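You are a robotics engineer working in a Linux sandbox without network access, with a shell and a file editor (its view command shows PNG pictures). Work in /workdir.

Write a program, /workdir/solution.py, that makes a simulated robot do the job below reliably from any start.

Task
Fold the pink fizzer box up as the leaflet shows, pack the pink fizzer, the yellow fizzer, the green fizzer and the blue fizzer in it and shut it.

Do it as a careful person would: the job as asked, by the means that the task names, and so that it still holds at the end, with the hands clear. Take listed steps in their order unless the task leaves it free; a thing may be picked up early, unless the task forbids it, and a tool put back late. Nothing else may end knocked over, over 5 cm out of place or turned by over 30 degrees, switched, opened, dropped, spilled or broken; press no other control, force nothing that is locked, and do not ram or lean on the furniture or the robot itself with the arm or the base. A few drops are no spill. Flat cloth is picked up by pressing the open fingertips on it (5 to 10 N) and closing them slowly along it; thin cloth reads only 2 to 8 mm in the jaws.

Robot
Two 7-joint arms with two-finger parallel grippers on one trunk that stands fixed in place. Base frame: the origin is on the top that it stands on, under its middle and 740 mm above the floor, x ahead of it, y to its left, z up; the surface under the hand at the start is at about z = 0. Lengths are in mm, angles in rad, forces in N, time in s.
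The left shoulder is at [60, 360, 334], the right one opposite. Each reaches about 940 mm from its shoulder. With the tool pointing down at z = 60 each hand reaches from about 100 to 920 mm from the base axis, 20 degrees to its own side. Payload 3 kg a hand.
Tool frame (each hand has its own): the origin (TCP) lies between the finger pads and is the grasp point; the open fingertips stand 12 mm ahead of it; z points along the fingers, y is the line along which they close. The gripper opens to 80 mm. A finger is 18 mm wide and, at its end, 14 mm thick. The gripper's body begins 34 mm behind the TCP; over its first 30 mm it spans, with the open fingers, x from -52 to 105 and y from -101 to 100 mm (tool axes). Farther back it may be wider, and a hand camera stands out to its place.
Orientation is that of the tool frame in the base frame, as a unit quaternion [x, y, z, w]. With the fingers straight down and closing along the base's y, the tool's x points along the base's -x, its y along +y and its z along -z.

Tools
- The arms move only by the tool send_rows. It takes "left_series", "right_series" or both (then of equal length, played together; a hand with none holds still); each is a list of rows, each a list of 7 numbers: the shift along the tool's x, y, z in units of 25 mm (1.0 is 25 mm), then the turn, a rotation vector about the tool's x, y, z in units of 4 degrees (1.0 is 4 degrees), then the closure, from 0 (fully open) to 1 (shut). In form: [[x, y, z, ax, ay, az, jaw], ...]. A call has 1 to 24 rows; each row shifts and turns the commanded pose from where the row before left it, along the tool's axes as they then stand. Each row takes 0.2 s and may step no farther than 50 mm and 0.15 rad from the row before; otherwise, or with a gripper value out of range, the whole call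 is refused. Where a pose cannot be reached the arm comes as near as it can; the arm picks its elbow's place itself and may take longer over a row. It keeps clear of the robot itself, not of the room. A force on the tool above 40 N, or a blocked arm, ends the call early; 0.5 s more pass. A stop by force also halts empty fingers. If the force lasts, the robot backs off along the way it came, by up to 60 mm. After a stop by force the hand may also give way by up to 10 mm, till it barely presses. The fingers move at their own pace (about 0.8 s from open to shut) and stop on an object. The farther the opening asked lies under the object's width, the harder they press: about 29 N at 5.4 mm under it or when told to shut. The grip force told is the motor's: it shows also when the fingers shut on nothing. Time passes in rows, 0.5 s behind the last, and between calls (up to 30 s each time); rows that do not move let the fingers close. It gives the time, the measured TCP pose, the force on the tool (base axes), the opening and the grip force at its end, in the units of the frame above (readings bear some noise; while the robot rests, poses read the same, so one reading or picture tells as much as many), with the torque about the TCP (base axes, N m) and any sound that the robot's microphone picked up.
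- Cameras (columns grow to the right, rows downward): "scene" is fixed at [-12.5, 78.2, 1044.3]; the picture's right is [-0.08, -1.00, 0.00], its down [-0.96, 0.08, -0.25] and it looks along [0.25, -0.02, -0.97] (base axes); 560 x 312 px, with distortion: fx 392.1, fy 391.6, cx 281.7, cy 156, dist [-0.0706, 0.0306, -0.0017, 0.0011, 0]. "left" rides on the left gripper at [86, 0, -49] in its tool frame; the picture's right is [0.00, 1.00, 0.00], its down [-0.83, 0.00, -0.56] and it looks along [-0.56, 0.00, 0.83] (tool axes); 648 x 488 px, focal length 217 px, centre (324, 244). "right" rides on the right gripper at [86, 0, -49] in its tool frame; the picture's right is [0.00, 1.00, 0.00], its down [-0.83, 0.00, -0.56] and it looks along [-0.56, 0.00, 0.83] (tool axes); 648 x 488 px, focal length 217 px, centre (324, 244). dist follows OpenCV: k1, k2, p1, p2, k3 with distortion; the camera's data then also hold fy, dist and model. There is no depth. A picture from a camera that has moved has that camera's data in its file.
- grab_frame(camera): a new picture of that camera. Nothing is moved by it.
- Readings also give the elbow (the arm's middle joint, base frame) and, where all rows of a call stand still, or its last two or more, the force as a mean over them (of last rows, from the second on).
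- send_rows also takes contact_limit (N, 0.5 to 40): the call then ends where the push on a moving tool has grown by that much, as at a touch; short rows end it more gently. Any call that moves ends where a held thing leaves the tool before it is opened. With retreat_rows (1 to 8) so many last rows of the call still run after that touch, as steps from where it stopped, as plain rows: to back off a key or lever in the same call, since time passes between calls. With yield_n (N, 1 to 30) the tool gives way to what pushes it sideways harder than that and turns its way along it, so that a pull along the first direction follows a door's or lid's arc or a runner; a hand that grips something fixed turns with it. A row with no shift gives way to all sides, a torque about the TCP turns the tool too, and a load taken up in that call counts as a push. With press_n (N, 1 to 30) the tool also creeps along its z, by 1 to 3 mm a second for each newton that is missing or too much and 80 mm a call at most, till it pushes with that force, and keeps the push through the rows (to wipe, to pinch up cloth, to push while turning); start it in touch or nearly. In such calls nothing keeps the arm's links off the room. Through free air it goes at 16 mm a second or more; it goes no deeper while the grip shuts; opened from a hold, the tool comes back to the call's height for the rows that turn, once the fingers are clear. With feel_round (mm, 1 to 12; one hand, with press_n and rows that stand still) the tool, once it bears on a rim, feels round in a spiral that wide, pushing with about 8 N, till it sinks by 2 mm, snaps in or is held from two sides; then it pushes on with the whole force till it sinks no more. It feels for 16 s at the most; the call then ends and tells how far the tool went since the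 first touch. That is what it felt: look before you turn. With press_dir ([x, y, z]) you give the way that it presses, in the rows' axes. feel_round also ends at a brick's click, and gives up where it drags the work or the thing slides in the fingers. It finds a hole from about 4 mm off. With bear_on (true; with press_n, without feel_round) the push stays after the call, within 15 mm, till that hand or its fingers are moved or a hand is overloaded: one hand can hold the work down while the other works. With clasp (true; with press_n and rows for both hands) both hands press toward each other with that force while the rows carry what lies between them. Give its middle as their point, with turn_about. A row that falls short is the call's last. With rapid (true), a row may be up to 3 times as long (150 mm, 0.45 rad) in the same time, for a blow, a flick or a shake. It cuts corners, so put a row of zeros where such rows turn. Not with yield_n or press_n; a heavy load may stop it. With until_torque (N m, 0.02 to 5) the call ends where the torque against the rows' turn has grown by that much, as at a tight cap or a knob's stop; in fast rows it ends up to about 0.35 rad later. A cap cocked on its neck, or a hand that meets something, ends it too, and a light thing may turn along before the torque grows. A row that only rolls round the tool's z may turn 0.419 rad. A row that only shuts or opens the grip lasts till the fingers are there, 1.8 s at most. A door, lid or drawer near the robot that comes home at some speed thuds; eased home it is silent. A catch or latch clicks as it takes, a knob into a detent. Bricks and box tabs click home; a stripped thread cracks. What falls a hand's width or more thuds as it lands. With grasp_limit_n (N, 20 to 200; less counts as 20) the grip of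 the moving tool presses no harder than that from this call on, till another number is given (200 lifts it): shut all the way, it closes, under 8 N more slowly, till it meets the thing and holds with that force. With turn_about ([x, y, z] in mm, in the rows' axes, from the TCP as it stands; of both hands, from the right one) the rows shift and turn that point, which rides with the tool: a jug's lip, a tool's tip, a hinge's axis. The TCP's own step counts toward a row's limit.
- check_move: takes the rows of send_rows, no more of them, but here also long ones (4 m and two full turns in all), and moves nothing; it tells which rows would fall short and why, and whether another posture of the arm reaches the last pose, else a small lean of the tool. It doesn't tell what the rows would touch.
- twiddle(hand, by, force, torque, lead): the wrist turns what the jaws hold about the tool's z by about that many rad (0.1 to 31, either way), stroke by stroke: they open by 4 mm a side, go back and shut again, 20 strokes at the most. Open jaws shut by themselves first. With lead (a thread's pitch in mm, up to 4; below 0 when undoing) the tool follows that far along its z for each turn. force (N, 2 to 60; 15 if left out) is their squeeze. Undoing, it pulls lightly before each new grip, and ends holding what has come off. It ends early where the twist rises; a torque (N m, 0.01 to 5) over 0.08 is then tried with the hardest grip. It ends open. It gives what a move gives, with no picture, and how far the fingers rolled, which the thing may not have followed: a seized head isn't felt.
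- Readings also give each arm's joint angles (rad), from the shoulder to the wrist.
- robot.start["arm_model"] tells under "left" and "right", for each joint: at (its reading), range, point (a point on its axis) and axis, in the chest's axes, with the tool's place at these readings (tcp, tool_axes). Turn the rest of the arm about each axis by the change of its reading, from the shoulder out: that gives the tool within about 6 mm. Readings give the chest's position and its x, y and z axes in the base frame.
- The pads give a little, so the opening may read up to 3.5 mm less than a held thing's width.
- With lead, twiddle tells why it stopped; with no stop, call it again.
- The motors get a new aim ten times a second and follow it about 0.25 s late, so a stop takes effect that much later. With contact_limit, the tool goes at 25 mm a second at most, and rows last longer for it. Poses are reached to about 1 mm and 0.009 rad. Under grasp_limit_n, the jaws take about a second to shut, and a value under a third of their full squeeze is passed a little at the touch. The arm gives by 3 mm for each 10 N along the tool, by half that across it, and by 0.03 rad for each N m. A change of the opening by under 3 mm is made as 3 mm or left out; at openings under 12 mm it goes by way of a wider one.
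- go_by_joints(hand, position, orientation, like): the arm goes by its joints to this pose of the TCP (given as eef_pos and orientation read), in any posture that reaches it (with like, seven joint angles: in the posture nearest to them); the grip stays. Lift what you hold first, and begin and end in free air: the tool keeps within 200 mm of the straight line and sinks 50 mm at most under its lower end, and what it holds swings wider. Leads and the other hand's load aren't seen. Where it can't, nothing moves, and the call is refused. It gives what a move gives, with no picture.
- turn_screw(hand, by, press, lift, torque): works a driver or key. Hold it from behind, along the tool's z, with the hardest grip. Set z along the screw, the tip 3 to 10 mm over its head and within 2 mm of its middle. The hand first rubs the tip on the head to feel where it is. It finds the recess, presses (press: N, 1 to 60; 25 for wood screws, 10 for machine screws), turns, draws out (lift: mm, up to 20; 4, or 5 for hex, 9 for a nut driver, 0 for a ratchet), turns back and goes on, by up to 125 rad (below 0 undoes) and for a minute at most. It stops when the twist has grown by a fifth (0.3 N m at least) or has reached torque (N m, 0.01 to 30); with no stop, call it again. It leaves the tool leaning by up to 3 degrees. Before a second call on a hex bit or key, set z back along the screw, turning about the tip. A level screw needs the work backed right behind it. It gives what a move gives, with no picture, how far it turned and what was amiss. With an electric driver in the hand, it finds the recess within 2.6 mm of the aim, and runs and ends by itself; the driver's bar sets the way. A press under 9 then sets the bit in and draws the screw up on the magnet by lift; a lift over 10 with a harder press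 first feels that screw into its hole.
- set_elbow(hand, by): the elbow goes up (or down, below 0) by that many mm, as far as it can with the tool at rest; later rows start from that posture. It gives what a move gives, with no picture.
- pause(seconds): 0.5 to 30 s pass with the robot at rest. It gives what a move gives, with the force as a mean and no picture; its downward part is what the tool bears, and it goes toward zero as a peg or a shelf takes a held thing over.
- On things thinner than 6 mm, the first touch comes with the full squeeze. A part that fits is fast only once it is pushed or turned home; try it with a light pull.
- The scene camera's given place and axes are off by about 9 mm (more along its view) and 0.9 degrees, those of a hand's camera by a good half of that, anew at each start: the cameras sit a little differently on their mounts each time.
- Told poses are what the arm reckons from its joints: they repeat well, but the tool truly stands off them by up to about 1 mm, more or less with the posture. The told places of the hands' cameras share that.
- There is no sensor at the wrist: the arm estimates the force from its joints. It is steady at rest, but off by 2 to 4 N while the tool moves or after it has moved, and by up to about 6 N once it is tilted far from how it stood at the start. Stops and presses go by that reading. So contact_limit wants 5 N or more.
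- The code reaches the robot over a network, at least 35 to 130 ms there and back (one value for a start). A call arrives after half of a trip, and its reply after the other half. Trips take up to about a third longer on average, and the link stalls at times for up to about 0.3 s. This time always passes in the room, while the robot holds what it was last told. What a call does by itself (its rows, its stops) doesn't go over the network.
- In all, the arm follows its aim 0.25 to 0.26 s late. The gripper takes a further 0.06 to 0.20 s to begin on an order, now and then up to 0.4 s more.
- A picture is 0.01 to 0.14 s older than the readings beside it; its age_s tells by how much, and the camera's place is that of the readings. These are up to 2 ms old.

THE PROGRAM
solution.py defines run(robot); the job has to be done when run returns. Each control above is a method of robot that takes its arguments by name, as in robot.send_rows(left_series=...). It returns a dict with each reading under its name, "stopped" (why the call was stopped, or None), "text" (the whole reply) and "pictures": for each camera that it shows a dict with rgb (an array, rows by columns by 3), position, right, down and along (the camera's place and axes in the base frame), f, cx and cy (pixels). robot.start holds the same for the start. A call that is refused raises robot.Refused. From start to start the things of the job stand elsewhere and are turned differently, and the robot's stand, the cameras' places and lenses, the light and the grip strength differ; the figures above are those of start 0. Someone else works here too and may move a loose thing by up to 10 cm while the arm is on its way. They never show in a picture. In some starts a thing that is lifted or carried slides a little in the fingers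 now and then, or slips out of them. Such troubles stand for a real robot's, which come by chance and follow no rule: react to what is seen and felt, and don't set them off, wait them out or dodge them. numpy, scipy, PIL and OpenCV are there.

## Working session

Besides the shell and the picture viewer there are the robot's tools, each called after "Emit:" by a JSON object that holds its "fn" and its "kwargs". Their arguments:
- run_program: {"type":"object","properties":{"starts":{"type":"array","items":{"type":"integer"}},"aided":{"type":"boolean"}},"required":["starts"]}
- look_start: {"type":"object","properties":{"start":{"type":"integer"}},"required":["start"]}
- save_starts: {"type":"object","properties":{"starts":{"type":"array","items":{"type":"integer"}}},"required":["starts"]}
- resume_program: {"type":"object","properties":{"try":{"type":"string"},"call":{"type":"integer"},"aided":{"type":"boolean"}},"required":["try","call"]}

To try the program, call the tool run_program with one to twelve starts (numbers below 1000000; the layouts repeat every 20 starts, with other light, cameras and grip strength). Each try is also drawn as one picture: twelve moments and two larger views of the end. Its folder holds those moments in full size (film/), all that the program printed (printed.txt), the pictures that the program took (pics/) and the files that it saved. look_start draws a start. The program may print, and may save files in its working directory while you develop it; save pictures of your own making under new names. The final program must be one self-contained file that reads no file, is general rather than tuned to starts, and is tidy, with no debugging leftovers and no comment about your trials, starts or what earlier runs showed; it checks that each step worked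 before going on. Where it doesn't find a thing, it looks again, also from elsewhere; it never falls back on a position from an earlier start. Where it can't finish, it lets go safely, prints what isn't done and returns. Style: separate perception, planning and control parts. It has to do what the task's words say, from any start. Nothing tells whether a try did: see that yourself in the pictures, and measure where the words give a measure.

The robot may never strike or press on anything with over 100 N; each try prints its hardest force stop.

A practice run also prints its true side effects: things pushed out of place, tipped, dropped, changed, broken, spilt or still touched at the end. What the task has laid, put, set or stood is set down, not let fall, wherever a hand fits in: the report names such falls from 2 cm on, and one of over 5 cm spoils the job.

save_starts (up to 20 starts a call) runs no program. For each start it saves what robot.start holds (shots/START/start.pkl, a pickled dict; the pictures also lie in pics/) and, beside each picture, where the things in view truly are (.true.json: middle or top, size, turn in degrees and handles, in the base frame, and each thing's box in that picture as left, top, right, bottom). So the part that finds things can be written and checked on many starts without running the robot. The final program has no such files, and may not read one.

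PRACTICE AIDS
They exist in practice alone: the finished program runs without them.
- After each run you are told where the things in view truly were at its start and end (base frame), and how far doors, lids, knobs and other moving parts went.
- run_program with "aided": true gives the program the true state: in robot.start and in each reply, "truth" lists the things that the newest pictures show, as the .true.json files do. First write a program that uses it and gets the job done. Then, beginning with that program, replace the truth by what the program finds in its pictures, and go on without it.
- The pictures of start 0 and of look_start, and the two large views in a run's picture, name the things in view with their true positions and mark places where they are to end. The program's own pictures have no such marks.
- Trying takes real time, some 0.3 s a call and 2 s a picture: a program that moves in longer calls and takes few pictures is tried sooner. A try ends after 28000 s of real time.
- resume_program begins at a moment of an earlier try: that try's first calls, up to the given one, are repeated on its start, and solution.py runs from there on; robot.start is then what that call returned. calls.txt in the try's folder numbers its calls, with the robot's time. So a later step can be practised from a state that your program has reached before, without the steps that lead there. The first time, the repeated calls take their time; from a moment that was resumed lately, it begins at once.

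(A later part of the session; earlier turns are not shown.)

Emit:
{"fn": "run_program", "kwargs": {"starts": [195,198,180,183,184,187,188,189,192,194,215,218]}}

```text
start 195: the program ran to its end; ended at 1781 s after 817 calls; force stops 0; side effects: none; picture: runs/127_start195/film.png
truly, at the start (base frame, mm): pink fizzer box middle [282.0, 145.0, 2.0], turned -114.0 degrees; pink fizzer middle [206.0, 662.0, 13.0], turned -125.0 degrees; pink fizzer box inside top [284.0, 144.0, 3.0], turned -114.0 degrees; yellow fizzer middle [162.0, 600.0, 13.0], turned -125.0 degrees; green fizzer middle [268.0, 618.0, 13.0], turned -125.0 degrees; blue fizzer middle [224.0, 556.0, 13.0], turned -125.0 degrees; pink fizzer box lid flap middle [531.0, 34.0, 3.0], turned to 0.0 degrees (shut 90.0, open 0.0); pink fizzer box left lid wing middle [493.0, 153.0, 2.0], turned to -0.0 degrees (shut 90.0, open 0.0); pink fizzer box lid middle [452.0, 69.0, 2.0], turned to 0.3 degrees (shut 90.0, open 0.0); fizzer tray middle [215.0, 609.0, 6.0], turned -125.0 degrees; purple t-shirt middle [576.0, -122.0, 31.0], its own corners (two of the hem, then the upper outer ends) [[544.0, -133.0, 9.0], [570.0, -140.0, 1.0], [634.0, -208.0, 1.0], [549.0, -22.0, 1.0]], the middle of its top edge [620.0, -105.0, 2.0], 21% lying open; pink fizzer box right lid wing middle [417.0, -17.0, 2.0], turned to -0.0 degrees (shut 90.0, open 0.0); pink fizzer box left back ear middle [411.0, 200.0, 2.0], turned to 0.0 degrees (shut 90.0, open 0.0); pink fizzer box back wall middle [370.0, 106.0, 2.0], turned to 0.2 degrees (shut 90.0, open 0.0); pink fizzer box right back ear middle [327.0, 12.0, 2.0], turned to 0.0 degrees (shut 90.0, open 0.0); pink fizzer box left side middle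 [325.0, 239.0, 2.0], turned to 0.0 degrees (shut 90.0, open 0.0)
truly, at the end (base frame, mm): pink fizzer box inside top [285.0, -124.0, 3.0], turned -160.0 degrees; pink fizzer box back wall middle [310.0, -192.0, 23.0], turned to 89.9 degrees (shut 90.0, open 0.0); pink fizzer box lid middle [286.0, -128.0, 41.0], turned to 92.7 degrees (shut 90.0, open 0.0); pink fizzer box left lid wing middle [358.0, -99.0, 25.0], turned to 87.5 degrees (shut 90.0, open 0.0); pink fizzer box left side middle [361.0, -94.0, 23.0], turned to 89.5 degrees (shut 90.0, open 0.0); pink fizzer box wall top middle [260.0, -56.0, 45.0], turned to 85.7 degrees (shut 90.0, open 0.0); purple t-shirt middle [572.0, -122.0, 27.0], its own corners (two of the hem, then the upper outer ends) [[544.0, -134.0, 8.0], [570.0, -140.0, 1.0], [635.0, -208.0, 1.0], [548.0, -22.0, 1.0]], the middle of its top edge [619.0, -105.0, 2.0], 22% lying open; pink fizzer box right lid wing middle [214.0, -152.0, 25.0], turned to 91.4 degrees (shut 90.0, open 0.0); pink fizzer box front wall middle [258.0, -53.0, 23.0], turned to 89.3 degrees (shut 90.0, open 0.0); pink fizzer box right side middle [208.0, -151.0, 23.0], turned to 89.4 degrees (shut 90.0, open 0.0); pink fizzer box inner wall middle [261.0, -60.0, 24.0], turned to 93.4 degrees (shut 90.0, open 0.0); fizzer box leaflet middle [548.0, 463.0, 133.0], turned -85.0 degrees
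truly, parts that move: pink fizzer box lid flap turns from 90 (shut) to 0 (open) degrees: 0 at the start, 0 to 122.7 on the way, 87.5 at the end; pink fizzer box left lid wing turns from 90 (shut) to 0 (open) degrees: -0 at the start, -0.1 to 144 on the way, 87.5 at the end; pink fizzer box lid turns from 90 (shut) to 0 (open) degrees: 0.3 at the start, -0.1 to 92.7 on the way, 92.7 at the end; pink fizzer box right lid wing turns from 90 (shut) to 0 (open) degrees: -0 at the start, -0 to 153.9 on the way, 91.4 at the end; pink fizzer box left back ear turns from 90 (shut) to 0 (open) degrees: 0 at the start, -6.7 to 151.2 on the way, 89.5 at the end; pink fizzer box back wall turns from 90 (shut) to 0 (open) degrees: 0.2 at the start, -1.5 to 90.6 on the way, 89.9 at the end; pink fizzer box right back ear turns from 90 (shut) to 0 (open) degrees: 0 at the start, 0 to 151.5 on the way, 89.5 at the end; pink fizzer box left side turns from 90 (shut) to 0 (open) degrees: 0 at the start, 0 to 139 on the way, 89.5 at the end
While folding the right lid wing up: left hand out of reach, approached as far as the arm can: row 4 (row 4: the arm would meet the robot's body; short by 15.0 mm and 0.0 rad)
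While packing the yellow fizzer: the yellow fizzer is no longer where it was
While packing the green fizzer: the green fizzer is no longer where it was
While packing the green fizzer: the green fizzer is no longer where it was
The box is folded, packed and shut.

start 198: the program ran to its end; ended at 1439 s after 706 calls; force stops 0; side effects: none; picture: runs/127_start198/film.png
truly, at the start (base frame, mm): pink fizzer box middle [308.0, -162.0, 2.0], turned -124.0 degrees; pink fizzer middle [233.0, 285.0, 13.0], turned -51.0 degrees; pink fizzer box inside top [310.0, -163.0, 3.0], turned -124.0 degrees; yellow fizzer middle [281.0, 226.0, 13.0], turned -51.0 degrees; green fizzer middle [292.0, 333.0, 13.0], turned -51.0 degrees; blue fizzer middle [340.0, 273.0, 13.0], turned -51.0 degrees; fizzer box leaflet middle [550.0, 192.0, 133.0], turned -83.0 degrees; pink fizzer box left back ear middle [445.0, -130.0, 2.0], turned to 0.0 degrees (shut 90.0, open 0.0); pink fizzer box left side middle [366.0, -76.0, 2.0], turned to 0.0 degrees (shut 90.0, open 0.0); pink fizzer box left lid wing middle [517.0, -191.0, 3.0], turned to -0.0 degrees (shut 90.0, open 0.0); pink fizzer box left front ear middle [285.0, -22.0, 2.0], turned to 0.0 degrees (shut 90.0, open 0.0); fizzer tray middle [286.0, 279.0, 6.0], turned -51.0 degrees; pink fizzer box back wall middle [388.0, -216.0, 2.0], turned to 0.3 degrees (shut 90.0, open 0.0); pink fizzer box lid middle [462.0, -266.0, 3.0], turned to 0.6 degrees (shut 90.0, open 0.0); pink fizzer box front wall middle [229.0, -108.0, 2.0], turned to 0.0 degrees (shut 90.0, open 0.0); pink fizzer box wall top middle [208.0, -94.0, 2.0], turned to -0.0 degrees (shut 90.0, open 0.0)
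truly, at the end (base frame, mm): pink fizzer box inside top [302.0, -98.0, 3.0], turned -160.0 degrees; pink fizzer box back wall middle [327.0, -166.0, 23.0], turned to 88.3 degrees (shut 90.0, open 0.0); pink fizzer box lid middle [304.0, -102.0, 42.0], turned to 94.2 degrees (shut 90.0, open 0.0); fizzer box leaflet middle [550.0, 192.0, 133.0], turned -83.0 degrees; pink fizzer box wall top middle [278.0, -29.0, 45.0], turned to 86.9 degrees (shut 90.0, open 0.0); pink fizzer box left lid wing middle [376.0, -74.0, 25.0], turned to 87.7 degrees (shut 90.0, open 0.0); pink fizzer box left side middle [379.0, -68.0, 23.0], turned to 89.6 degrees (shut 90.0, open 0.0); pink fizzer box front wall middle [277.0, -26.0, 23.0], turned to 89.3 degrees (shut 90.0, open 0.0); pink fizzer box inner wall middle [279.0, -33.0, 24.0], turned to 92.1 degrees (shut 90.0, open 0.0); pink fizzer box lid flap middle [280.0, -37.0, 21.0], turned to 85.6 degrees (shut 90.0, open 0.0); pink fizzer box right lid wing middle [230.0, -126.0, 25.0], turned to 87.5 degrees (shut 90.0, open 0.0); fizzer tray middle [286.0, 279.0, 6.0], turned -51.0 degrees; pink fizzer box right side middle [225.0, -124.0, 23.0], turned to 89.6 degrees (shut 90.0, open 0.0); purple t-shirt middle [603.0, -432.0, 25.0], its own corners (two of the hem, then the upper outer ends) [[570.0, -446.0, 2.0], [600.0, -454.0, 1.0], [669.0, -545.0, 1.0], [597.0, -334.0, 6.0]], the middle of its top edge [663.0, -412.0, 8.0], 23% lying open
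truly, parts that move: pink fizzer box left back ear turns from 90 (shut) to 0 (open) degrees: 0 at the start, -8 to 144.5 on the way, 89.4 at the end; pink fizzer box left side turns from 90 (shut) to 0 (open) degrees: 0 at the start, 0 to 139.9 on the way, 89.6 at the end; pink fizzer box left lid wing turns from 90 (shut) to 0 (open) degrees: -0 at the start, -0 to 148 on the way, 87.7 at the end; pink fizzer box left front ear turns from 90 (shut) to 0 (open) degrees: 0 at the start, -7.7 to 144.1 on the way, 89.5 at the end; pink fizzer box back wall turns from 90 (shut) to 0 (open) degrees: 0.3 at the start, -1.6 to 90.6 on the way, 88.3 at the end; pink fizzer box lid turns from 90 (shut) to 0 (open) degrees: 0.6 at the start, -0.2 to 94.2 on the way, 94.2 at the end; pink fizzer box front wall turns from 90 (shut) to 0 (open) degrees: 0 at the start, -0.1 to 91.5 on the way, 89.3 at the end; pink fizzer box wall top turns from 90 (shut) to 0 (open) degrees: -0 at the start, -0 to 97.2 on the way, 86.9 at the end
While packing the green fizzer: the fingers did not get down beside the green fizzer
The box is folded, packed and shut.

start 180: the program ran to its end; ended at 1272 s after 615 calls; force stops 0; side effects: none; picture: runs/127_start180/film.png
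truly, at the start (base frame, mm): pink fizzer box middle [265.0, -109.0, 2.0], turned 48.0 degrees; pink fizzer middle [311.0, 288.0, 13.0], turned 170.0 degrees; pink fizzer box inside top [264.0, -108.0, 3.0], turned 48.0 degrees; yellow fizzer middle [236.0, 302.0, 13.0], turned 170.0 degrees; green fizzer middle [298.0, 214.0, 13.0], turned 170.0 degrees; fizzer box leaflet middle [563.0, 171.0, 133.0], turned -86.0 degrees; pink fizzer box right front ear middle [407.0, -98.0, 2.0], turned to -0.0 degrees (shut 90.0, open 0.0); pink fizzer box right side middle [334.0, -32.0, 2.0], turned to 0.0 degrees (shut 90.0, open 0.0); pink fizzer box front wall middle [336.0, -173.0, 2.0], turned to -0.0 degrees (shut 90.0, open 0.0); pink fizzer box wall top middle [355.0, -190.0, 2.0], turned to -0.0 degrees (shut 90.0, open 0.0); pink fizzer box inner wall middle [373.0, -206.0, 2.0], turned to 0.0 degrees (shut 90.0, open 0.0); pink fizzer box right lid wing middle [187.0, 87.0, 2.0], turned to 0.0 degrees (shut 90.0, open 0.0); pink fizzer box back wall middle [194.0, -45.0, 2.0], turned to -0.0 degrees (shut 90.0, open 0.0); fizzer tray middle [267.0, 258.0, 6.0], turned 170.0 degrees; pink fizzer box lid middle [126.0, 15.0, 2.0], turned to 0.0 degrees (shut 90.0, open 0.0); pink fizzer box left front ear middle [269.0, -251.0, 2.0], turned to -0.0 degrees (shut 90.0, open 0.0)
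truly, at the end (base frame, mm): pink fizzer box inside top [301.0, -111.0, 3.0], turned -169.0 degrees; pink fizzer box back wall middle [316.0, -183.0, 23.0], turned to 87.2 degrees (shut 90.0, open 0.0); pink fizzer box lid middle [303.0, -117.0, 42.0], turned to 94.9 degrees (shut 90.0, open 0.0); pink fizzer box left lid wing middle [378.0, -99.0, 26.0], turned to 87.5 degrees (shut 90.0, open 0.0); pink fizzer box left side middle [381.0, -94.0, 23.0], turned to 89.7 degrees (shut 90.0, open 0.0); fizzer box leaflet middle [563.0, 171.0, 133.0], turned -86.0 degrees; pink fizzer box wall top middle [287.0, -40.0, 45.0], turned to 87.8 degrees (shut 90.0, open 0.0); pink fizzer box front wall middle [287.0, -37.0, 23.0], turned to 89.3 degrees (shut 90.0, open 0.0); pink fizzer box inner wall middle [288.0, -44.0, 24.0], turned to 91.2 degrees (shut 90.0, open 0.0); fizzer tray middle [265.0, 256.0, 6.0], turned 170.0 degrees; pink fizzer box right side middle [221.0, -126.0, 23.0], turned to 89.8 degrees (shut 90.0, open 0.0); purple t-shirt middle [574.0, -417.0, 29.0], its own corners (two of the hem, then the upper outer ends) [[544.0, -432.0, 7.0], [570.0, -439.0, 1.0], [634.0, -508.0, 1.0], [549.0, -322.0, 2.0]], the middle of its top edge [620.0, -405.0, 2.0], 22% lying open
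truly, parts that move: pink fizzer box right front ear turns from 90 (shut) to 0 (open) degrees: -0 at the start, -0.2 to 142.9 on the way, 89.5 at the end; pink fizzer box right side turns from 90 (shut) to 0 (open) degrees: 0 at the start, -0.1 to 134.2 on the way, 89.8 at the end; pink fizzer box front wall turns from 90 (shut) to 0 (open) degrees: -0 at the start, -0 to 90.7 on the way, 89.3 at the end; pink fizzer box wall top turns from 90 (shut) to 0 (open) degrees: -0 at the start, -0.1 to 98.2 on the way, 87.8 at the end; pink fizzer box inner wall turns from 90 (shut) to 0 (open) degrees: 0 at the start, 0 to 115.5 on the way, 91.2 at the end; pink fizzer box right lid wing turns from 90 (shut) to 0 (open) degrees: 0 at the start, 0 to 151.6 on the way, 89.9 at the end; pink fizzer box back wall turns from 90 (shut) to 0 (open) degrees: -0 at the start, -1.4 to 90.6 on the way, 87.2 at the end; pink fizzer box lid turns from 90 (shut) to 0 (open) degrees: 0 at the start, -0.2 to 94.9 on the way, 94.9 at the end
The box is folded, packed and shut.

start 183: the program ran to its end; ended at 1187 s after 567 calls; force stops 0; side effects: none; picture: runs/127_start183/film.png
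truly, at the start (base frame, mm): pink fizzer box middle [323.0, -66.0, 2.0], turned -164.0 degrees; pink fizzer middle [316.0, 192.0, 13.0], turned 63.0 degrees; pink fizzer box inside top [323.0, -68.0, 3.0], turned -164.0 degrees; yellow fizzer middle [350.0, 259.0, 13.0], turned 63.0 degrees; green fizzer middle [248.0, 226.0, 13.0], turned 63.0 degrees; blue fizzer middle [283.0, 294.0, 13.0], turned 63.0 degrees; pink fizzer box left side middle [422.0, -38.0, 2.0], turned to 0.0 degrees (shut 90.0, open 0.0); pink fizzer box left back ear middle [448.0, -129.0, 2.0], turned to 0.0 degrees (shut 90.0, open 0.0); pink fizzer box left front ear middle [394.0, 56.0, 2.0], turned to -0.0 degrees (shut 90.0, open 0.0); pink fizzer box back wall middle [349.0, -158.0, 2.0], turned to -0.0 degrees (shut 90.0, open 0.0); pink fizzer box left lid wing middle [465.0, -222.0, 2.0], turned to 0.0 degrees (shut 90.0, open 0.0); pink fizzer box front wall middle [296.0, 25.0, 2.0], turned to -0.0 degrees (shut 90.0, open 0.0); fizzer box leaflet middle [591.0, 219.0, 133.0], turned -86.0 degrees; pink fizzer box wall top middle [289.0, 49.0, 2.0], turned to -0.0 degrees (shut 90.0, open 0.0); pink fizzer box inner wall middle [282.0, 73.0, 2.0], turned to 0.0 degrees (shut 90.0, open 0.0); pink fizzer box lid middle [375.0, -245.0, 2.0], turned to 0.0 degrees (shut 90.0, open 0.0)
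truly, at the end (base frame, mm): pink fizzer box middle [328.0, -72.0, 2.0], turned -170.0 degrees; pink fizzer box inside top [328.0, -73.0, 3.0], turned -170.0 degrees; pink fizzer box wall top middle [315.0, -2.0, 45.0], turned to 86.7 degrees (shut 90.0, open 0.0); pink fizzer box back wall middle [341.0, -145.0, 23.0], turned to 89.7 degrees (shut 90.0, open 0.0); pink fizzer box lid middle [329.0, -77.0, 41.0], turned to 93.0 degrees (shut 90.0, open 0.0); pink fizzer box front wall middle [314.0, 2.0, 23.0], turned to 89.3 degrees (shut 90.0, open 0.0); pink fizzer box inner wall middle [316.0, -5.0, 24.0], turned to 92.3 degrees (shut 90.0, open 0.0); pink fizzer box lid flap middle [316.0, -9.0, 21.0], turned to 87.1 degrees (shut 90.0, open 0.0); pink fizzer box left side middle [408.0, -57.0, 23.0], turned to 90.0 degrees (shut 90.0, open 0.0); fizzer tray middle [299.0, 243.0, 6.0], turned 63.0 degrees; pink fizzer box right lid wing middle [254.0, -88.0, 25.0], turned to 94.9 degrees (shut 90.0, open 0.0); fizzer box leaflet middle [591.0, 219.0, 133.0], turned -86.0 degrees; pink fizzer box right side middle [247.0, -86.0, 23.0], turned to 89.4 degrees (shut 90.0, open 0.0); purple t-shirt middle [625.0, -371.0, 30.0], its own corners (two of the hem, then the upper outer ends) [[594.0, -383.0, 8.0], [620.0, -390.0, 1.0], [684.0, -458.0, 1.0], [599.0, -272.0, 2.0]], the middle of its top edge [670.0, -355.0, 2.0], 21% lying open
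truly, parts that move: pink fizzer box left side turns from 90 (shut) to 0 (open) degrees: 0 at the start, 0 to 139.5 on the way, 90 at the end; pink fizzer box left back ear turns from 90 (shut) to 0 (open) degrees: 0 at the start, -7.1 to 151.4 on the way, 89.7 at the end; pink fizzer box left front ear turns from 90 (shut) to 0 (open) degrees: -0 at the start, -6.8 to 146 on the way, 89.5 at the end; pink fizzer box back wall turns from 90 (shut) to 0 (open) degrees: -0 at the start, -1.6 to 90.6 on the way, 89.7 at the end; pink fizzer box left lid wing turns from 90 (shut) to 0 (open) degrees: 0 at the start, 0 to 155.6 on the way, 92.5 at the end; pink fizzer box front wall turns from 90 (shut) to 0 (open) degrees: -0 at the start, -0.1 to 91.4 on the way, 89.3 at the end; pink fizzer box wall top turns from 90 (shut) to 0 (open) degrees: -0 at the start, -0 to 97.6 on the way, 86.7 at the end; pink fizzer box inner wall turns from 90 (shut) to 0 (open) degrees: 0 at the start, 0 to 110 on the way, 92.3 at the end
The box is folded, packed and shut.

start 184: the program ran to its end; ended at 1194 s after 621 calls; force stops 0; side effects: none; picture: runs/127_start184/film.png
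truly, at the start (base frame, mm): pink fizzer box middle [332.0, -112.0, 2.0], turned 158.0 degrees; pink fizzer middle [304.0, 299.0, 13.0], turned -144.0 degrees; pink fizzer box inside top [331.0, -113.0, 3.0], turned 158.0 degrees; yellow fizzer middle [242.0, 255.0, 13.0], turned -144.0 degrees; green fizzer middle [348.0, 237.0, 13.0], turned -144.0 degrees; blue fizzer middle [286.0, 193.0, 13.0], turned -144.0 degrees; fizzer box leaflet middle [571.0, 227.0, 133.0], turned -84.0 degrees; pink fizzer box left front ear middle [464.0, -60.0, 2.0], turned to -0.0 degrees (shut 90.0, open 0.0); pink fizzer box inner wall middle [387.0, 23.0, 2.0], turned to 0.0 degrees (shut 90.0, open 0.0); pink fizzer box wall top middle [378.0, 0.0, 2.0], turned to -0.0 degrees (shut 90.0, open 0.0); pink fizzer box front wall middle [368.0, -23.0, 2.0], turned to -0.0 degrees (shut 90.0, open 0.0); pink fizzer box left side middle [427.0, -151.0, 2.0], turned to 0.0 degrees (shut 90.0, open 0.0); fizzer tray middle [295.0, 246.0, 6.0], turned -144.0 degrees
truly, at the end (base frame, mm): pink fizzer box inside top [310.0, -97.0, 3.0], turned -160.0 degrees; pink fizzer box back wall middle [335.0, -167.0, 23.0], turned to 87.0 degrees (shut 90.0, open 0.0); pink fizzer box lid middle [312.0, -103.0, 44.0], turned to 93.0 degrees (shut 90.0, open 0.0); pink fizzer box left lid wing middle [384.0, -74.0, 28.0], turned to 87.5 degrees (shut 90.0, open 0.0); pink fizzer box wall top middle [285.0, -29.0, 45.0], turned to 88.7 degrees (shut 90.0, open 0.0); pink fizzer box left side middle [386.0, -68.0, 23.0], turned to 89.6 degrees (shut 90.0, open 0.0); fizzer tray middle [295.0, 246.0, 6.0], turned -144.0 degrees; pink fizzer box front wall middle [284.0, -26.0, 23.0], turned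 to 89.3 degrees (shut 90.0, open 0.0); pink fizzer box lid flap middle [288.0, -37.0, 27.0], turned to 86.4 degrees (shut 90.0, open 0.0); pink fizzer box inner wall middle [286.0, -33.0, 24.0], turned to 90.3 degrees (shut 90.0, open 0.0); fizzer box leaflet middle [571.0, 227.0, 133.0], turned -84.0 degrees; pink fizzer box right lid wing middle [238.0, -126.0, 28.0], turned to 88.5 degrees (shut 90.0, open 0.0); pink fizzer box right side middle [232.0, -124.0, 23.0], turned to 89.4 degrees (shut 90.0, open 0.0); purple t-shirt middle [626.0, -371.0, 30.0], its own corners (two of the hem, then the upper outer ends) [[594.0, -383.0, 9.0], [620.0, -390.0, 1.0], [684.0, -458.0, 1.0], [599.0, -272.0, 2.0]], the middle of its top edge [670.0, -355.0, 2.0], 21% lying open
truly, parts that move: pink fizzer box left front ear turns from 90 (shut) to 0 (open) degrees: -0 at the start, -6.8 to 143.7 on the way, 89.5 at the end; pink fizzer box inner wall turns from 90 (shut) to 0 (open) degrees: 0 at the start, 0 to 99.2 on the way, 90.3 at the end; pink fizzer box wall top turns from 90 (shut) to 0 (open) degrees: -0 at the start, -0 to 98.3 on the way, 88.7 at the end; pink fizzer box front wall turns from 90 (shut) to 0 (open) degrees: -0 at the start, -0.2 to 90.9 on the way, 89.3 at the end; pink fizzer box left side turns from 90 (shut) to 0 (open) degrees: 0 at the start, 0 to 139.5 on the way, 89.6 at the end; pink fizzer box right front ear turns from 90 (shut) to 0 (open) degrees: -0 at the start, -0.6 to 145.2 on the way, 90.3 at the end; pink fizzer box left back ear turns from 90 (shut) to 0 (open) degrees: 0 at the start, -7.1 to 152.3 on the way, 89.3 at the end; pink fizzer box left lid wing turns from 90 (shut) to 0 (open) degrees: 0 at the start, 0 to 147.5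 on the way, 87.5 at the end
The box is folded, packed and shut.

start 187: the program ran to its end; ended at 1250 s after 634 calls; force stops 0; side effects: none; picture: runs/127_start187/film.png
truly, at the start (base frame, mm): pink fizzer box middle [337.0, -164.0, 2.0], turned 172.0 degrees; pink fizzer middle [327.0, 349.0, 13.0], turned -83.0 degrees; pink fizzer box inside top [336.0, -165.0, 3.0], turned 172.0 degrees; yellow fizzer middle [336.0, 273.0, 13.0], turned -83.0 degrees; green fizzer middle [402.0, 358.0, 13.0], turned -83.0 degrees; blue fizzer middle [411.0, 282.0, 13.0], turned -83.0 degrees; fizzer box leaflet middle [572.0, 154.0, 133.0], turned -90.0 degrees; fizzer tray middle [369.0, 315.0, 6.0], turned -83.0 degrees; pink fizzer box left front ear middle [452.0, -81.0, 2.0], turned to -0.0 degrees (shut 90.0, open 0.0); pink fizzer box left side middle [439.0, -178.0, 2.0], turned to 0.0 degrees (shut 90.0, open 0.0); pink fizzer box inner wall middle [356.0, -20.0, 2.0], turned to 0.0 degrees (shut 90.0, open 0.0); pink fizzer box wall top middle [353.0, -44.0, 2.0], turned to -0.0 degrees (shut 90.0, open 0.0); pink fizzer box front wall middle [350.0, -69.0, 2.0], turned to -0.0 degrees (shut 90.0, open 0.0); pink fizzer box left back ear middle [426.0, -272.0, 2.0], turned to 0.0 degrees (shut 90.0, open 0.0)
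truly, at the end (base frame, mm): pink fizzer box inside top [303.0, -85.0, 3.0], turned -167.0 degrees; pink fizzer box back wall middle [319.0, -156.0, 23.0], turned to 88.3 degrees (shut 90.0, open 0.0); pink fizzer box wall top middle [287.0, -14.0, 45.0], turned to 86.8 degrees (shut 90.0, open 0.0); pink fizzer box lid middle [304.0, -89.0, 42.0], turned to 94.0 degrees (shut 90.0, open 0.0); pink fizzer box left lid wing middle [379.0, -70.0, 25.0], turned to 90.3 degrees (shut 90.0, open 0.0); fizzer box leaflet middle [572.0, 154.0, 133.0], turned -90.0 degrees; pink fizzer box front wall middle [286.0, -10.0, 23.0], turned to 89.3 degrees (shut 90.0, open 0.0); pink fizzer box left side middle [382.0, -65.0, 23.0], turned to 89.5 degrees (shut 90.0, open 0.0); pink fizzer box inner wall middle [288.0, -17.0, 24.0], turned to 92.3 degrees (shut 90.0, open 0.0); pink fizzer box right side middle [223.0, -101.0, 23.0], turned to 89.5 degrees (shut 90.0, open 0.0); fizzer tray middle [369.0, 315.0, 6.0], turned -83.0 degrees; purple t-shirt middle [573.0, -418.0, 28.0], its own corners (two of the hem, then the upper outer ends) [[545.0, -433.0, 6.0], [570.0, -439.0, 1.0], [634.0, -508.0, 1.0], [549.0, -322.0, 2.0]], the middle of its top edge [620.0, -405.0, 2.0], 22% lying open
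truly, parts that move: pink fizzer box left front ear turns from 90 (shut) to 0 (open) degrees: -0 at the start, -6.7 to 145 on the way, 89.5 at the end; pink fizzer box left side turns from 90 (shut) to 0 (open) degrees: 0 at the start, 0 to 139.4 on the way, 89.5 at the end; pink fizzer box inner wall turns from 90 (shut) to 0 (open) degrees: 0 at the start, 0 to 109.1 on the way, 92.3 at the end; pink fizzer box wall top turns from 90 (shut) to 0 (open) degrees: -0 at the start, -0.1 to 98.1 on the way, 86.8 at the end; pink fizzer box front wall turns from 90 (shut) to 0 (open) degrees: -0 at the start, -0.1 to 91.1 on the way, 89.3 at the end; pink fizzer box left back ear turns from 90 (shut) to 0 (open) degrees: 0 at the start, -7 to 154.1 on the way, 90.8 at the end; pink fizzer box back wall turns from 90 (shut) to 0 (open) degrees: -0 at the start, -1.4 to 90.6 on the way, 88.3 at the end; pink fizzer box left lid wing turns from 90 (shut) to 0 (open) degrees: 0 at the start, 0 to 151.3 on the way, 90.3 at the end
The box is folded, packed and shut.

start 188: the program ran to its end; ended at 1361 s after 714 calls; force stops 0; side effects: none; picture: runs/127_start188/film.png
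truly, at the start (base frame, mm): pink fizzer box middle [352.0, -74.0, 2.0], turned -167.0 degrees; pink fizzer middle [313.0, 299.0, 13.0], turned -116.0 degrees; pink fizzer box inside top [352.0, -75.0, 3.0], turned -167.0 degrees; yellow fizzer middle [280.0, 231.0, 13.0], turned -116.0 degrees; green fizzer middle [381.0, 266.0, 13.0], turned -116.0 degrees; blue fizzer middle [349.0, 198.0, 13.0], turned -116.0 degrees; pink fizzer box left side middle [453.0, -51.0, 2.0], turned to 0.0 degrees (shut 90.0, open 0.0); pink fizzer box left front ear middle [431.0, 44.0, 2.0], turned to -0.0 degrees (shut 90.0, open 0.0); pink fizzer box left back ear middle [473.0, -144.0, 2.0], turned to 0.0 degrees (shut 90.0, open 0.0); pink fizzer box front wall middle [331.0, 20.0, 2.0], turned to -0.0 degrees (shut 90.0, open 0.0); fizzer box leaflet middle [579.0, 228.0, 133.0], turned -88.0 degrees; pink fizzer box wall top middle [326.0, 44.0, 2.0], turned to -0.0 degrees (shut 90.0, open 0.0); pink fizzer box back wall middle [373.0, -167.0, 2.0], turned to -0.0 degrees (shut 90.0, open 0.0); pink fizzer box inner wall middle [320.0, 68.0, 2.0], turned to 0.0 degrees (shut 90.0, open 0.0); pink fizzer box left lid wing middle [484.0, -238.0, 2.0], turned to 0.0 degrees (shut 90.0, open 0.0); pink fizzer box right side middle [251.0, -96.0, 2.0], turned to 0.0 degrees (shut 90.0, open 0.0)
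truly, at the end (base frame, mm): pink fizzer box middle [323.0, 14.0, 2.0], turned -174.0 degrees; pink fizzer middle [313.0, 299.0, 13.0], turned -116.0 degrees; pink fizzer box inside top [323.0, 12.0, 3.0], turned -174.0 degrees; yellow fizzer middle [280.0, 231.0, 13.0], turned -116.0 degrees; green fizzer middle [381.0, 266.0, 13.0], turned -116.0 degrees; blue fizzer middle [349.0, 198.0, 13.0], turned -116.0 degrees; pink fizzer box wall top middle [315.0, 84.0, 45.0], turned to 88.3 degrees (shut 90.0, open 0.0); pink fizzer box front wall middle [315.0, 87.0, 23.0], turned to 89.3 degrees (shut 90.0, open 0.0); pink fizzer box inner wall middle [316.0, 80.0, 24.0], turned to 90.8 degrees (shut 90.0, open 0.0); pink fizzer box left lid wing middle [420.0, -166.0, 18.0], turned to 93.2 degrees (shut 90.0, open 0.0); pink fizzer box lid flap middle [352.0, -248.0, 17.0], turned to 62.3 degrees (shut 90.0, open 0.0); pink fizzer box left side middle [404.0, 22.0, 23.0], turned to 89.8 degrees (shut 90.0, open 0.0); pink fizzer box lid middle [344.0, -172.0, 2.0], turned to 0.0 degrees (shut 90.0, open 0.0); pink fizzer box right lid wing middle [268.0, -183.0, 18.0], turned to 93.8 degrees (shut 90.0, open 0.0); fizzer tray middle [331.0, 249.0, 6.0], turned -116.0 degrees; pink fizzer box right side middle [242.0, 5.0, 23.0], turned to 89.6 degrees (shut 90.0, open 0.0)
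truly, parts that move: pink fizzer box left side turns from 90 (shut) to 0 (open) degrees: 0 at the start, -0.1 to 135 on the way, 89.8 at the end; pink fizzer box left front ear turns from 90 (shut) to 0 (open) degrees: -0 at the start, -0.9 to 145.5 on the way, 89.5 at the end; pink fizzer box left back ear turns from 90 (shut) to 0 (open) degrees: 0 at the start, -0.9 to 148.6 on the way, 87.6 at the end; pink fizzer box front wall turns from 90 (shut) to 0 (open) degrees: -0 at the start, -0.1 to 91.1 on the way, 89.3 at the end; pink fizzer box wall top turns from 90 (shut) to 0 (open) degrees: -0 at the start, -0 to 98.3 on the way, 88.3 at the end; pink fizzer box back wall turns from 90 (shut) to 0 (open) degrees: -0 at the start, -2.8 to 0.5 on the way, -0 at the end; pink fizzer box inner wall turns from 90 (shut) to 0 (open) degrees: 0 at the start, 0 to 111.8 on the way, 90.8 at the end; pink fizzer box left lid wing turns from 90 (shut) to 0 (open) degrees: 0 at the start, 0 to 156.7 on the way, 93.2 at the end
While folding the left side up: right hand out of reach, approached as far as the arm can: row 9 (row 9: joint 6, 7 at its end (1 is at the shoulder); short by 5.0 mm and 0.035 rad)
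While folding the right lid wing up: the pad slid over the right lid wing
While raising the back wall: the box has slid in the fingers
While raising the back wall: the box has slid in the fingers
While raising the back wall: the box has slid in the fingers
While raising the back wall: the box has slid in the fingers
While raising the back wall: the box has slid in the fingers
While raising the back wall: the box has slid in the fingers
While raising the back wall: the box has slid in the fingers
Stopped, because raising the back wall did not work. Not done: the fizzers are not all packed; the lid is not shut.

start 189: the program ran to its end; ended at 1215 s after 622 calls; force stops 0; side effects: none; picture: runs/127_start189/film.png
truly, at the start (base frame, mm): pink fizzer box middle [286.0, -79.0, 2.0], turned 140.0 degrees; pink fizzer middle [256.0, 281.0, 13.0], turned -2.0 degrees; pink fizzer box inside top [285.0, -80.0, 3.0], turned 140.0 degrees; yellow fizzer middle [332.0, 278.0, 13.0], turned -2.0 degrees; green fizzer middle [259.0, 357.0, 13.0], turned -2.0 degrees; blue fizzer middle [335.0, 354.0, 13.0], turned -2.0 degrees; pink fizzer box left front ear middle [428.0, -70.0, 2.0], turned to -0.0 degrees (shut 90.0, open 0.0); pink fizzer box inner wall middle [380.0, 33.0, 2.0], turned to 0.0 degrees (shut 90.0, open 0.0); pink fizzer box wall top middle [364.0, 14.0, 2.0], turned to -0.0 degrees (shut 90.0, open 0.0); pink fizzer box front wall middle [348.0, -5.0, 2.0], turned to -0.0 degrees (shut 90.0, open 0.0); pink fizzer box left side middle [365.0, -145.0, 2.0], turned to 0.0 degrees (shut 90.0, open 0.0); fizzer box leaflet middle [534.0, 269.0, 133.0], turned -84.0 degrees; fizzer tray middle [296.0, 318.0, 6.0], turned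 -2.0 degrees; pink fizzer box right front ear middle [271.0, 63.0, 2.0], turned to -0.0 degrees (shut 90.0, open 0.0); pink fizzer box left back ear middle [304.0, -218.0, 2.0], turned to 0.0 degrees (shut 90.0, open 0.0); pink fizzer box back wall middle [225.0, -152.0, 2.0], turned to -0.0 degrees (shut 90.0, open 0.0)
truly, at the end (base frame, mm): pink fizzer box inside top [308.0, -72.0, 3.0], turned -162.0 degrees; pink fizzer box back wall middle [331.0, -142.0, 23.0], turned to 87.1 degrees (shut 90.0, open 0.0); pink fizzer box wall top middle [286.0, -3.0, 45.0], turned to 86.0 degrees (shut 90.0, open 0.0); pink fizzer box lid middle [310.0, -77.0, 44.0], turned to 93.1 degrees (shut 90.0, open 0.0); pink fizzer box front wall middle [285.0, 0.0, 23.0], turned to 89.3 degrees (shut 90.0, open 0.0); pink fizzer box lid flap middle [288.0, -11.0, 27.0], turned to 86.4 degrees (shut 90.0, open 0.0); pink fizzer box inner wall middle [287.0, -7.0, 24.0], turned to 93.0 degrees (shut 90.0, open 0.0); pink fizzer box left lid wing middle [382.0, -51.0, 28.0], turned to 90.6 degrees (shut 90.0, open 0.0); fizzer box leaflet middle [534.0, 269.0, 133.0], turned -84.0 degrees; pink fizzer box left side middle [385.0, -45.0, 23.0], turned to 89.7 degrees (shut 90.0, open 0.0); pink fizzer box right side middle [230.0, -96.0, 23.0], turned to 89.4 degrees (shut 90.0, open 0.0); fizzer tray middle [298.0, 319.0, 6.0], turned -3.0 degrees; purple t-shirt middle [626.0, -372.0, 31.0], its own corners (two of the hem, then the upper outer ends) [[594.0, -383.0, 9.0], [620.0, -390.0, 1.0], [684.0, -458.0, 1.0], [599.0, -272.0, 2.0]], the middle of its top edge [670.0, -355.0, 2.0], 21% lying open
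truly, parts that move: pink fizzer box left front ear turns from 90 (shut) to 0 (open) degrees: -0 at the start, -10.8 to 143.9 on the way, 89.5 at the end; pink fizzer box inner wall turns from 90 (shut) to 0 (open) degrees: 0 at the start, 0 to 108.9 on the way, 93 at the end; pink fizzer box wall top turns from 90 (shut) to 0 (open) degrees: -0 at the start, -0 to 98.5 on the way, 86 at the end; pink fizzer box front wall turns from 90 (shut) to 0 (open) degrees: -0 at the start, -0.1 to 91 on the way, 89.3 at the end; pink fizzer box left side turns from 90 (shut) to 0 (open) degrees: 0 at the start, 0 to 141.4 on the way, 89.7 at the end; pink fizzer box right front ear turns from 90 (shut) to 0 (open) degrees: -0 at the start, -0.3 to 144.3 on the way, 89.5 at the end; pink fizzer box left back ear turns from 90 (shut) to 0 (open) degrees: 0 at the start, -11.1 to 146.7 on the way, 89.3 at the end; pink fizzer box back wall turns from 90 (shut) to 0 (open) degrees: -0 at the start, -1.3 to 90.6 on the way, 87.1 at the end
The box is folded, packed and shut.

start 192: the program ran to its end; ended at 1235 s after 619 calls; force stops 0; side effects: none; picture: runs/127_start192/film.png
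truly, at the start (base frame, mm): pink fizzer box middle [292.0, -33.0, 2.0], turned 167.0 degrees; pink fizzer middle [373.0, 300.0, 13.0], turned 137.0 degrees; pink fizzer box inside top [291.0, -35.0, 3.0], turned 167.0 degrees; yellow fizzer middle [317.0, 352.0, 13.0], turned 137.0 degrees; green fizzer middle [321.0, 244.0, 13.0], turned 137.0 degrees; blue fizzer middle [265.0, 296.0, 13.0], turned 137.0 degrees; fizzer box leaflet middle [560.0, 285.0, 133.0], turned -86.0 degrees; fizzer tray middle [319.0, 298.0, 6.0], turned 137.0 degrees; pink fizzer box left front ear middle [414.0, 40.0, 2.0], turned to -0.0 degrees (shut 90.0, open 0.0); pink fizzer box left side middle [392.0, -56.0, 2.0], turned to 0.0 degrees (shut 90.0, open 0.0); pink fizzer box inner wall middle [324.0, 109.0, 2.0], turned to 0.0 degrees (shut 90.0, open 0.0); pink fizzer box wall top middle [319.0, 85.0, 2.0], turned to -0.0 degrees (shut 90.0, open 0.0); pink fizzer box front wall middle [313.0, 60.0, 2.0], turned to -0.0 degrees (shut 90.0, open 0.0); pink fizzer box left back ear middle [371.0, -148.0, 2.0], turned to 0.0 degrees (shut 90.0, open 0.0)
truly, at the end (base frame, mm): pink fizzer box middle [307.0, -64.0, 2.0], turned -170.0 degrees; pink fizzer box wall top middle [295.0, 6.0, 45.0], turned to 87.6 degrees (shut 90.0, open 0.0); pink fizzer box back wall middle [320.0, -138.0, 23.0], turned to 87.0 degrees (shut 90.0, open 0.0); pink fizzer box front wall middle [295.0, 9.0, 23.0], turned to 89.3 degrees (shut 90.0, open 0.0); pink fizzer box lid flap middle [297.0, -2.0, 28.0], turned to 86.8 degrees (shut 90.0, open 0.0); pink fizzer box inner wall middle [296.0, 2.0, 24.0], turned to 91.4 degrees (shut 90.0, open 0.0); pink fizzer box lid middle [309.0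, -71.0, 45.0], turned to 92.6 degrees (shut 90.0, open 0.0); pink fizzer box left lid wing middle [384.0, -55.0, 29.0], turned to 89.3 degrees (shut 90.0, open 0.0); pink fizzer box left side middle [388.0, -50.0, 23.0], turned to 89.8 degrees (shut 90.0, open 0.0); purple t-shirt middle [575.0, -322.0, 30.0], its own corners (two of the hem, then the upper outer ends) [[544.0, -333.0, 8.0], [570.0, -340.0, 1.0], [634.0, -408.0, 1.0], [549.0, -222.0, 2.0]], the middle of its top edge [620.0, -305.0, 2.0], 21% lying open; fizzer box leaflet middle [560.0, 285.0, 133.0], turned -86.0 degrees; fizzer tray middle [318.0, 302.0, 6.0], turned 138.0 degrees; pink fizzer box right lid wing middle [232.0, -82.0, 29.0], turned to 88.8 degrees (shut 90.0, open 0.0); pink fizzer box right side middle [227.0, -78.0, 23.0], turned to 89.4 degrees (shut 90.0, open 0.0)
truly, parts that move: pink fizzer box left front ear turns from 90 (shut) to 0 (open) degrees: -0 at the start, -10.7 to 144.4 on the way, 89.5 at the end; pink fizzer box left side turns from 90 (shut) to 0 (open) degrees: 0 at the start, 0 to 141.3 on the way, 89.8 at the end; pink fizzer box inner wall turns from 90 (shut) to 0 (open) degrees: 0 at the start, 0 to 110.2 on the way, 91.4 at the end; pink fizzer box wall top turns from 90 (shut) to 0 (open) degrees: -0 at the start, -0 to 98.5 on the way, 87.6 at the end; pink fizzer box front wall turns from 90 (shut) to 0 (open) degrees: -0 at the start, -0.1 to 91 on the way, 89.3 at the end; pink fizzer box left back ear turns from 90 (shut) to 0 (open) degrees: 0 at the start, -11 to 145.7 on the way, 89.3 at the end; pink fizzer box left lid wing turns from 90 (shut) to 0 (open) degrees: 0 at the start, 0 to 150.5 on the way, 89.3 at the end; pink fizzer box lid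 turns from 90 (shut) to 0 (open) degrees: 0 at the start, -0.2 to 92.6 on the way, 92.6 at the end
The box is folded, packed and shut.

start 194: the program ran to its end; ended at 1267 s after 645 calls; force stops 0; side effects: none; picture: runs/127_start194/film.png
truly, at the start (base frame, mm): pink fizzer box middle [400.0, -108.0, 2.0], turned 119.0 degrees; pink fizzer middle [334.0, 297.0, 13.0], turned 165.0 degrees; pink fizzer box inside top [398.0, -108.0, 3.0], turned 119.0 degrees; yellow fizzer middle [261.0, 316.0, 13.0], turned 165.0 degrees; green fizzer middle [315.0, 224.0, 13.0], turned 165.0 degrees; blue fizzer middle [242.0, 243.0, 13.0], turned 165.0 degrees; pink fizzer box inner wall middle [527.0, -37.0, 2.0], turned to 0.0 degrees (shut 90.0, open 0.0); pink fizzer box wall top middle [505.0, -49.0, 2.0], turned to -0.0 degrees (shut 90.0, open 0.0); pink fizzer box front wall middle [484.0, -61.0, 2.0], turned to -0.0 degrees (shut 90.0, open 0.0); pink fizzer box right front ear middle [436.0, 30.0, 2.0], turned to -0.0 degrees (shut 90.0, open 0.0); fizzer box leaflet middle [573.0, 259.0, 133.0], turned -95.0 degrees; pink fizzer box left front ear middle [535.0, -150.0, 2.0], turned to -0.0 degrees (shut 90.0, open 0.0); pink fizzer box right side middle [350.0, -17.0, 2.0], turned to 0.0 degrees (shut 90.0, open 0.0); pink fizzer box left side middle [450.0, -198.0, 2.0], turned to 0.0 degrees (shut 90.0, open 0.0); fizzer tray middle [288.0, 270.0, 6.0], turned 165.0 degrees; pink fizzer box back wall middle [316.0, -154.0, 2.0], turned to -0.0 degrees (shut 90.0, open 0.0)
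truly, at the end (base frame, mm): pink fizzer box inside top [308.0, -96.0, 3.0], turned -161.0 degrees; pink fizzer box back wall middle [332.0, -165.0, 23.0], turned to 87.0 degrees (shut 90.0, open 0.0); pink fizzer box lid middle [310.0, -101.0, 44.0], turned to 93.2 degrees (shut 90.0, open 0.0); pink fizzer box wall top middle [284.0, -27.0, 45.0], turned to 86.8 degrees (shut 90.0, open 0.0); pink fizzer box left lid wing middle [381.0, -73.0, 28.0], turned to 91.2 degrees (shut 90.0, open 0.0); pink fizzer box left side middle [385.0, -67.0, 23.0], turned to 89.7 degrees (shut 90.0, open 0.0); pink fizzer box front wall middle [283.0, -24.0, 23.0], turned to 89.3 degrees (shut 90.0, open 0.0); pink fizzer box lid flap middle [287.0, -35.0, 27.0], turned to 86.2 degrees (shut 90.0, open 0.0); pink fizzer box inner wall middle [286.0, -30.0, 24.0], turned to 92.2 degrees (shut 90.0, open 0.0); pink fizzer box right lid wing middle [235.0, -123.0, 28.0], turned to 87.4 degrees (shut 90.0, open 0.0); fizzer tray middle [288.0, 270.0, 6.0], turned 165.0 degrees; pink fizzer box right side middle [230.0, -120.0, 23.0], turned to 89.4 degrees (shut 90.0, open 0.0); fizzer box leaflet middle [573.0, 259.0, 133.0], turned -95.0 degrees; purple t-shirt middle [626.0, -372.0, 31.0], its own corners (two of the hem, then the upper outer ends) [[594.0, -383.0, 9.0], [620.0, -390.0, 1.0], [684.0, -458.0, 1.0], [599.0, -272.0, 2.0]], the middle of its top edge [670.0, -355.0, 2.0], 21% lying open
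truly, parts that move: pink fizzer box inner wall turns from 90 (shut) to 0 (open) degrees: 0 at the start, 0 to 113.7 on the way, 92.2 at the end; pink fizzer box wall top turns from 90 (shut) to 0 (open) degrees: -0 at the start, -0 to 98.4 on the way, 86.8 at the end; pink fizzer box front wall turns from 90 (shut) to 0 (open) degrees: -0 at the start, -0 to 91 on the way, 89.3 at the end; pink fizzer box right front ear turns from 90 (shut) to 0 (open) degrees: -0 at the start, -0.1 to 143.9 on the way, 89.8 at the end; pink fizzer box left front ear turns from 90 (shut) to 0 (open) degrees: -0 at the start, -7 to 145.2 on the way, 89.5 at the end; pink fizzer box right side turns from 90 (shut) to 0 (open) degrees: 0 at the start, 0 to 134.2 on the way, 89.4 at the end; pink fizzer box left side turns from 90 (shut) to 0 (open) degrees: 0 at the start, -0.1 to 139.6 on the way, 89.7 at the end; pink fizzer box back wall turns from 90 (shut) to 0 (open) degrees: -0 at the start, -1.3 to 90.6 on the way, 87 at the end
The box is folded, packed and shut.

start 215: the program ran to its end; ended at 1873 s after 874 calls; force stops 0; side effects: none; picture: runs/127_start215/film.png
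truly, at the start (base frame, mm): pink fizzer box middle [282.0, 145.0, 2.0], turned -114.0 degrees; pink fizzer middle [206.0, 662.0, 13.0], turned -125.0 degrees; pink fizzer box inside top [284.0, 144.0, 3.0], turned -114.0 degrees; yellow fizzer middle [162.0, 600.0, 13.0], turned -125.0 degrees; green fizzer middle [268.0, 618.0, 13.0], turned -125.0 degrees; blue fizzer middle [224.0, 556.0, 13.0], turned -125.0 degrees; pink fizzer box left lid wing middle [493.0, 153.0, 2.0], turned to -0.0 degrees (shut 90.0, open 0.0); pink fizzer box lid flap middle [531.0, 34.0, 3.0], turned to 0.0 degrees (shut 90.0, open 0.0); pink fizzer box lid middle [452.0, 69.0, 2.0], turned to 0.3 degrees (shut 90.0, open 0.0); pink fizzer box left back ear middle [411.0, 200.0, 2.0], turned to 0.0 degrees (shut 90.0, open 0.0); purple t-shirt middle [576.0, -122.0, 31.0], its own corners (two of the hem, then the upper outer ends) [[544.0, -133.0, 9.0], [570.0, -140.0, 1.0], [634.0, -208.0, 1.0], [549.0, -22.0, 1.0]], the middle of its top edge [620.0, -105.0, 2.0], 21% lying open; pink fizzer box back wall middle [370.0, 106.0, 2.0], turned to 0.2 degrees (shut 90.0, open 0.0); pink fizzer box right lid wing middle [417.0, -17.0, 2.0], turned to -0.0 degrees (shut 90.0, open 0.0); fizzer tray middle [215.0, 609.0, 6.0], turned -125.0 degrees; pink fizzer box right back ear middle [327.0, 12.0, 2.0], turned to 0.0 degrees (shut 90.0, open 0.0); pink fizzer box left side middle [325.0, 239.0, 2.0], turned to 0.0 degrees (shut 90.0, open 0.0)
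truly, at the end (base frame, mm): pink fizzer box inside top [314.0, -102.0, 3.0], turned -167.0 degrees; pink fizzer box back wall middle [331.0, -173.0, 23.0], turned to 87.6 degrees (shut 90.0, open 0.0); pink fizzer box lid middle [316.0, -107.0, 42.0], turned to 94.3 degrees (shut 90.0, open 0.0); pink fizzer box left lid wing middle [390.0, -87.0, 26.0], turned to 90.1 degrees (shut 90.0, open 0.0); pink fizzer box wall top middle [298.0, -31.0, 45.0], turned to 86.3 degrees (shut 90.0, open 0.0); pink fizzer box left side middle [394.0, -81.0, 23.0], turned to 89.5 degrees (shut 90.0, open 0.0); pink fizzer box front wall middle [297.0, -28.0, 23.0], turned to 89.3 degrees (shut 90.0, open 0.0); pink fizzer box inner wall middle [299.0, -35.0, 24.0], turned to 92.7 degrees (shut 90.0, open 0.0); pink fizzer box right lid wing middle [239.0, -122.0, 26.0], turned to 87.5 degrees (shut 90.0, open 0.0); purple t-shirt middle [575.0, -121.0, 30.0], its own corners (two of the hem, then the upper outer ends) [[544.0, -133.0, 8.0], [570.0, -140.0, 1.0], [634.0, -208.0, 1.0], [549.0, -22.0, 1.0]], the middle of its top edge [620.0, -105.0, 2.0], 22% lying open; pink fizzer box right side middle [235.0, -119.0, 23.0], turned to 89.6 degrees (shut 90.0, open 0.0); fizzer box leaflet middle [557.0, 458.0, 133.0], turned -82.0 degrees
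truly, parts that move: pink fizzer box left lid wing turns from 90 (shut) to 0 (open) degrees: -0 at the start, -0 to 150.9 on the way, 90.1 at the end; pink fizzer box lid flap turns from 90 (shut) to 0 (open) degrees: 0 at the start, -3.1 to 119 on the way, 85.4 at the end; pink fizzer box lid turns from 90 (shut) to 0 (open) degrees: 0.3 at the start, -0.2 to 94.3 on the way, 94.3 at the end; pink fizzer box left back ear turns from 90 (shut) to 0 (open) degrees: 0 at the start, -6.4 to 148.2 on the way, 89.4 at the end; pink fizzer box back wall turns from 90 (shut) to 0 (open) degrees: 0.2 at the start, -0.9 to 90.6 on the way, 87.6 at the end; pink fizzer box right lid wing turns from 90 (shut) to 0 (open) degrees: -0 at the start, -0 to 146 on the way, 87.5 at the end; pink fizzer box right back ear turns from 90 (shut) to 0 (open) degrees: 0 at the start, 0 to 152.8 on the way, 90.4 at the end; pink fizzer box left side turns from 90 (shut) to 0 (open) degrees: 0 at the start, -0.1 to 138.8 on the way, 89.5 at the end
While packing the pink fizzer: the pink fizzer did not get to the box's floor
While packing the yellow fizzer: the yellow fizzer did not get to the box's floor
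While packing the yellow fizzer: the yellow fizzer did not get to the box's floor
The box is folded, packed and shut.

start 218: the program ran to its end; ended at 1342 s after 655 calls; force stops 0; side effects: none; picture: runs/127_start218/film.png
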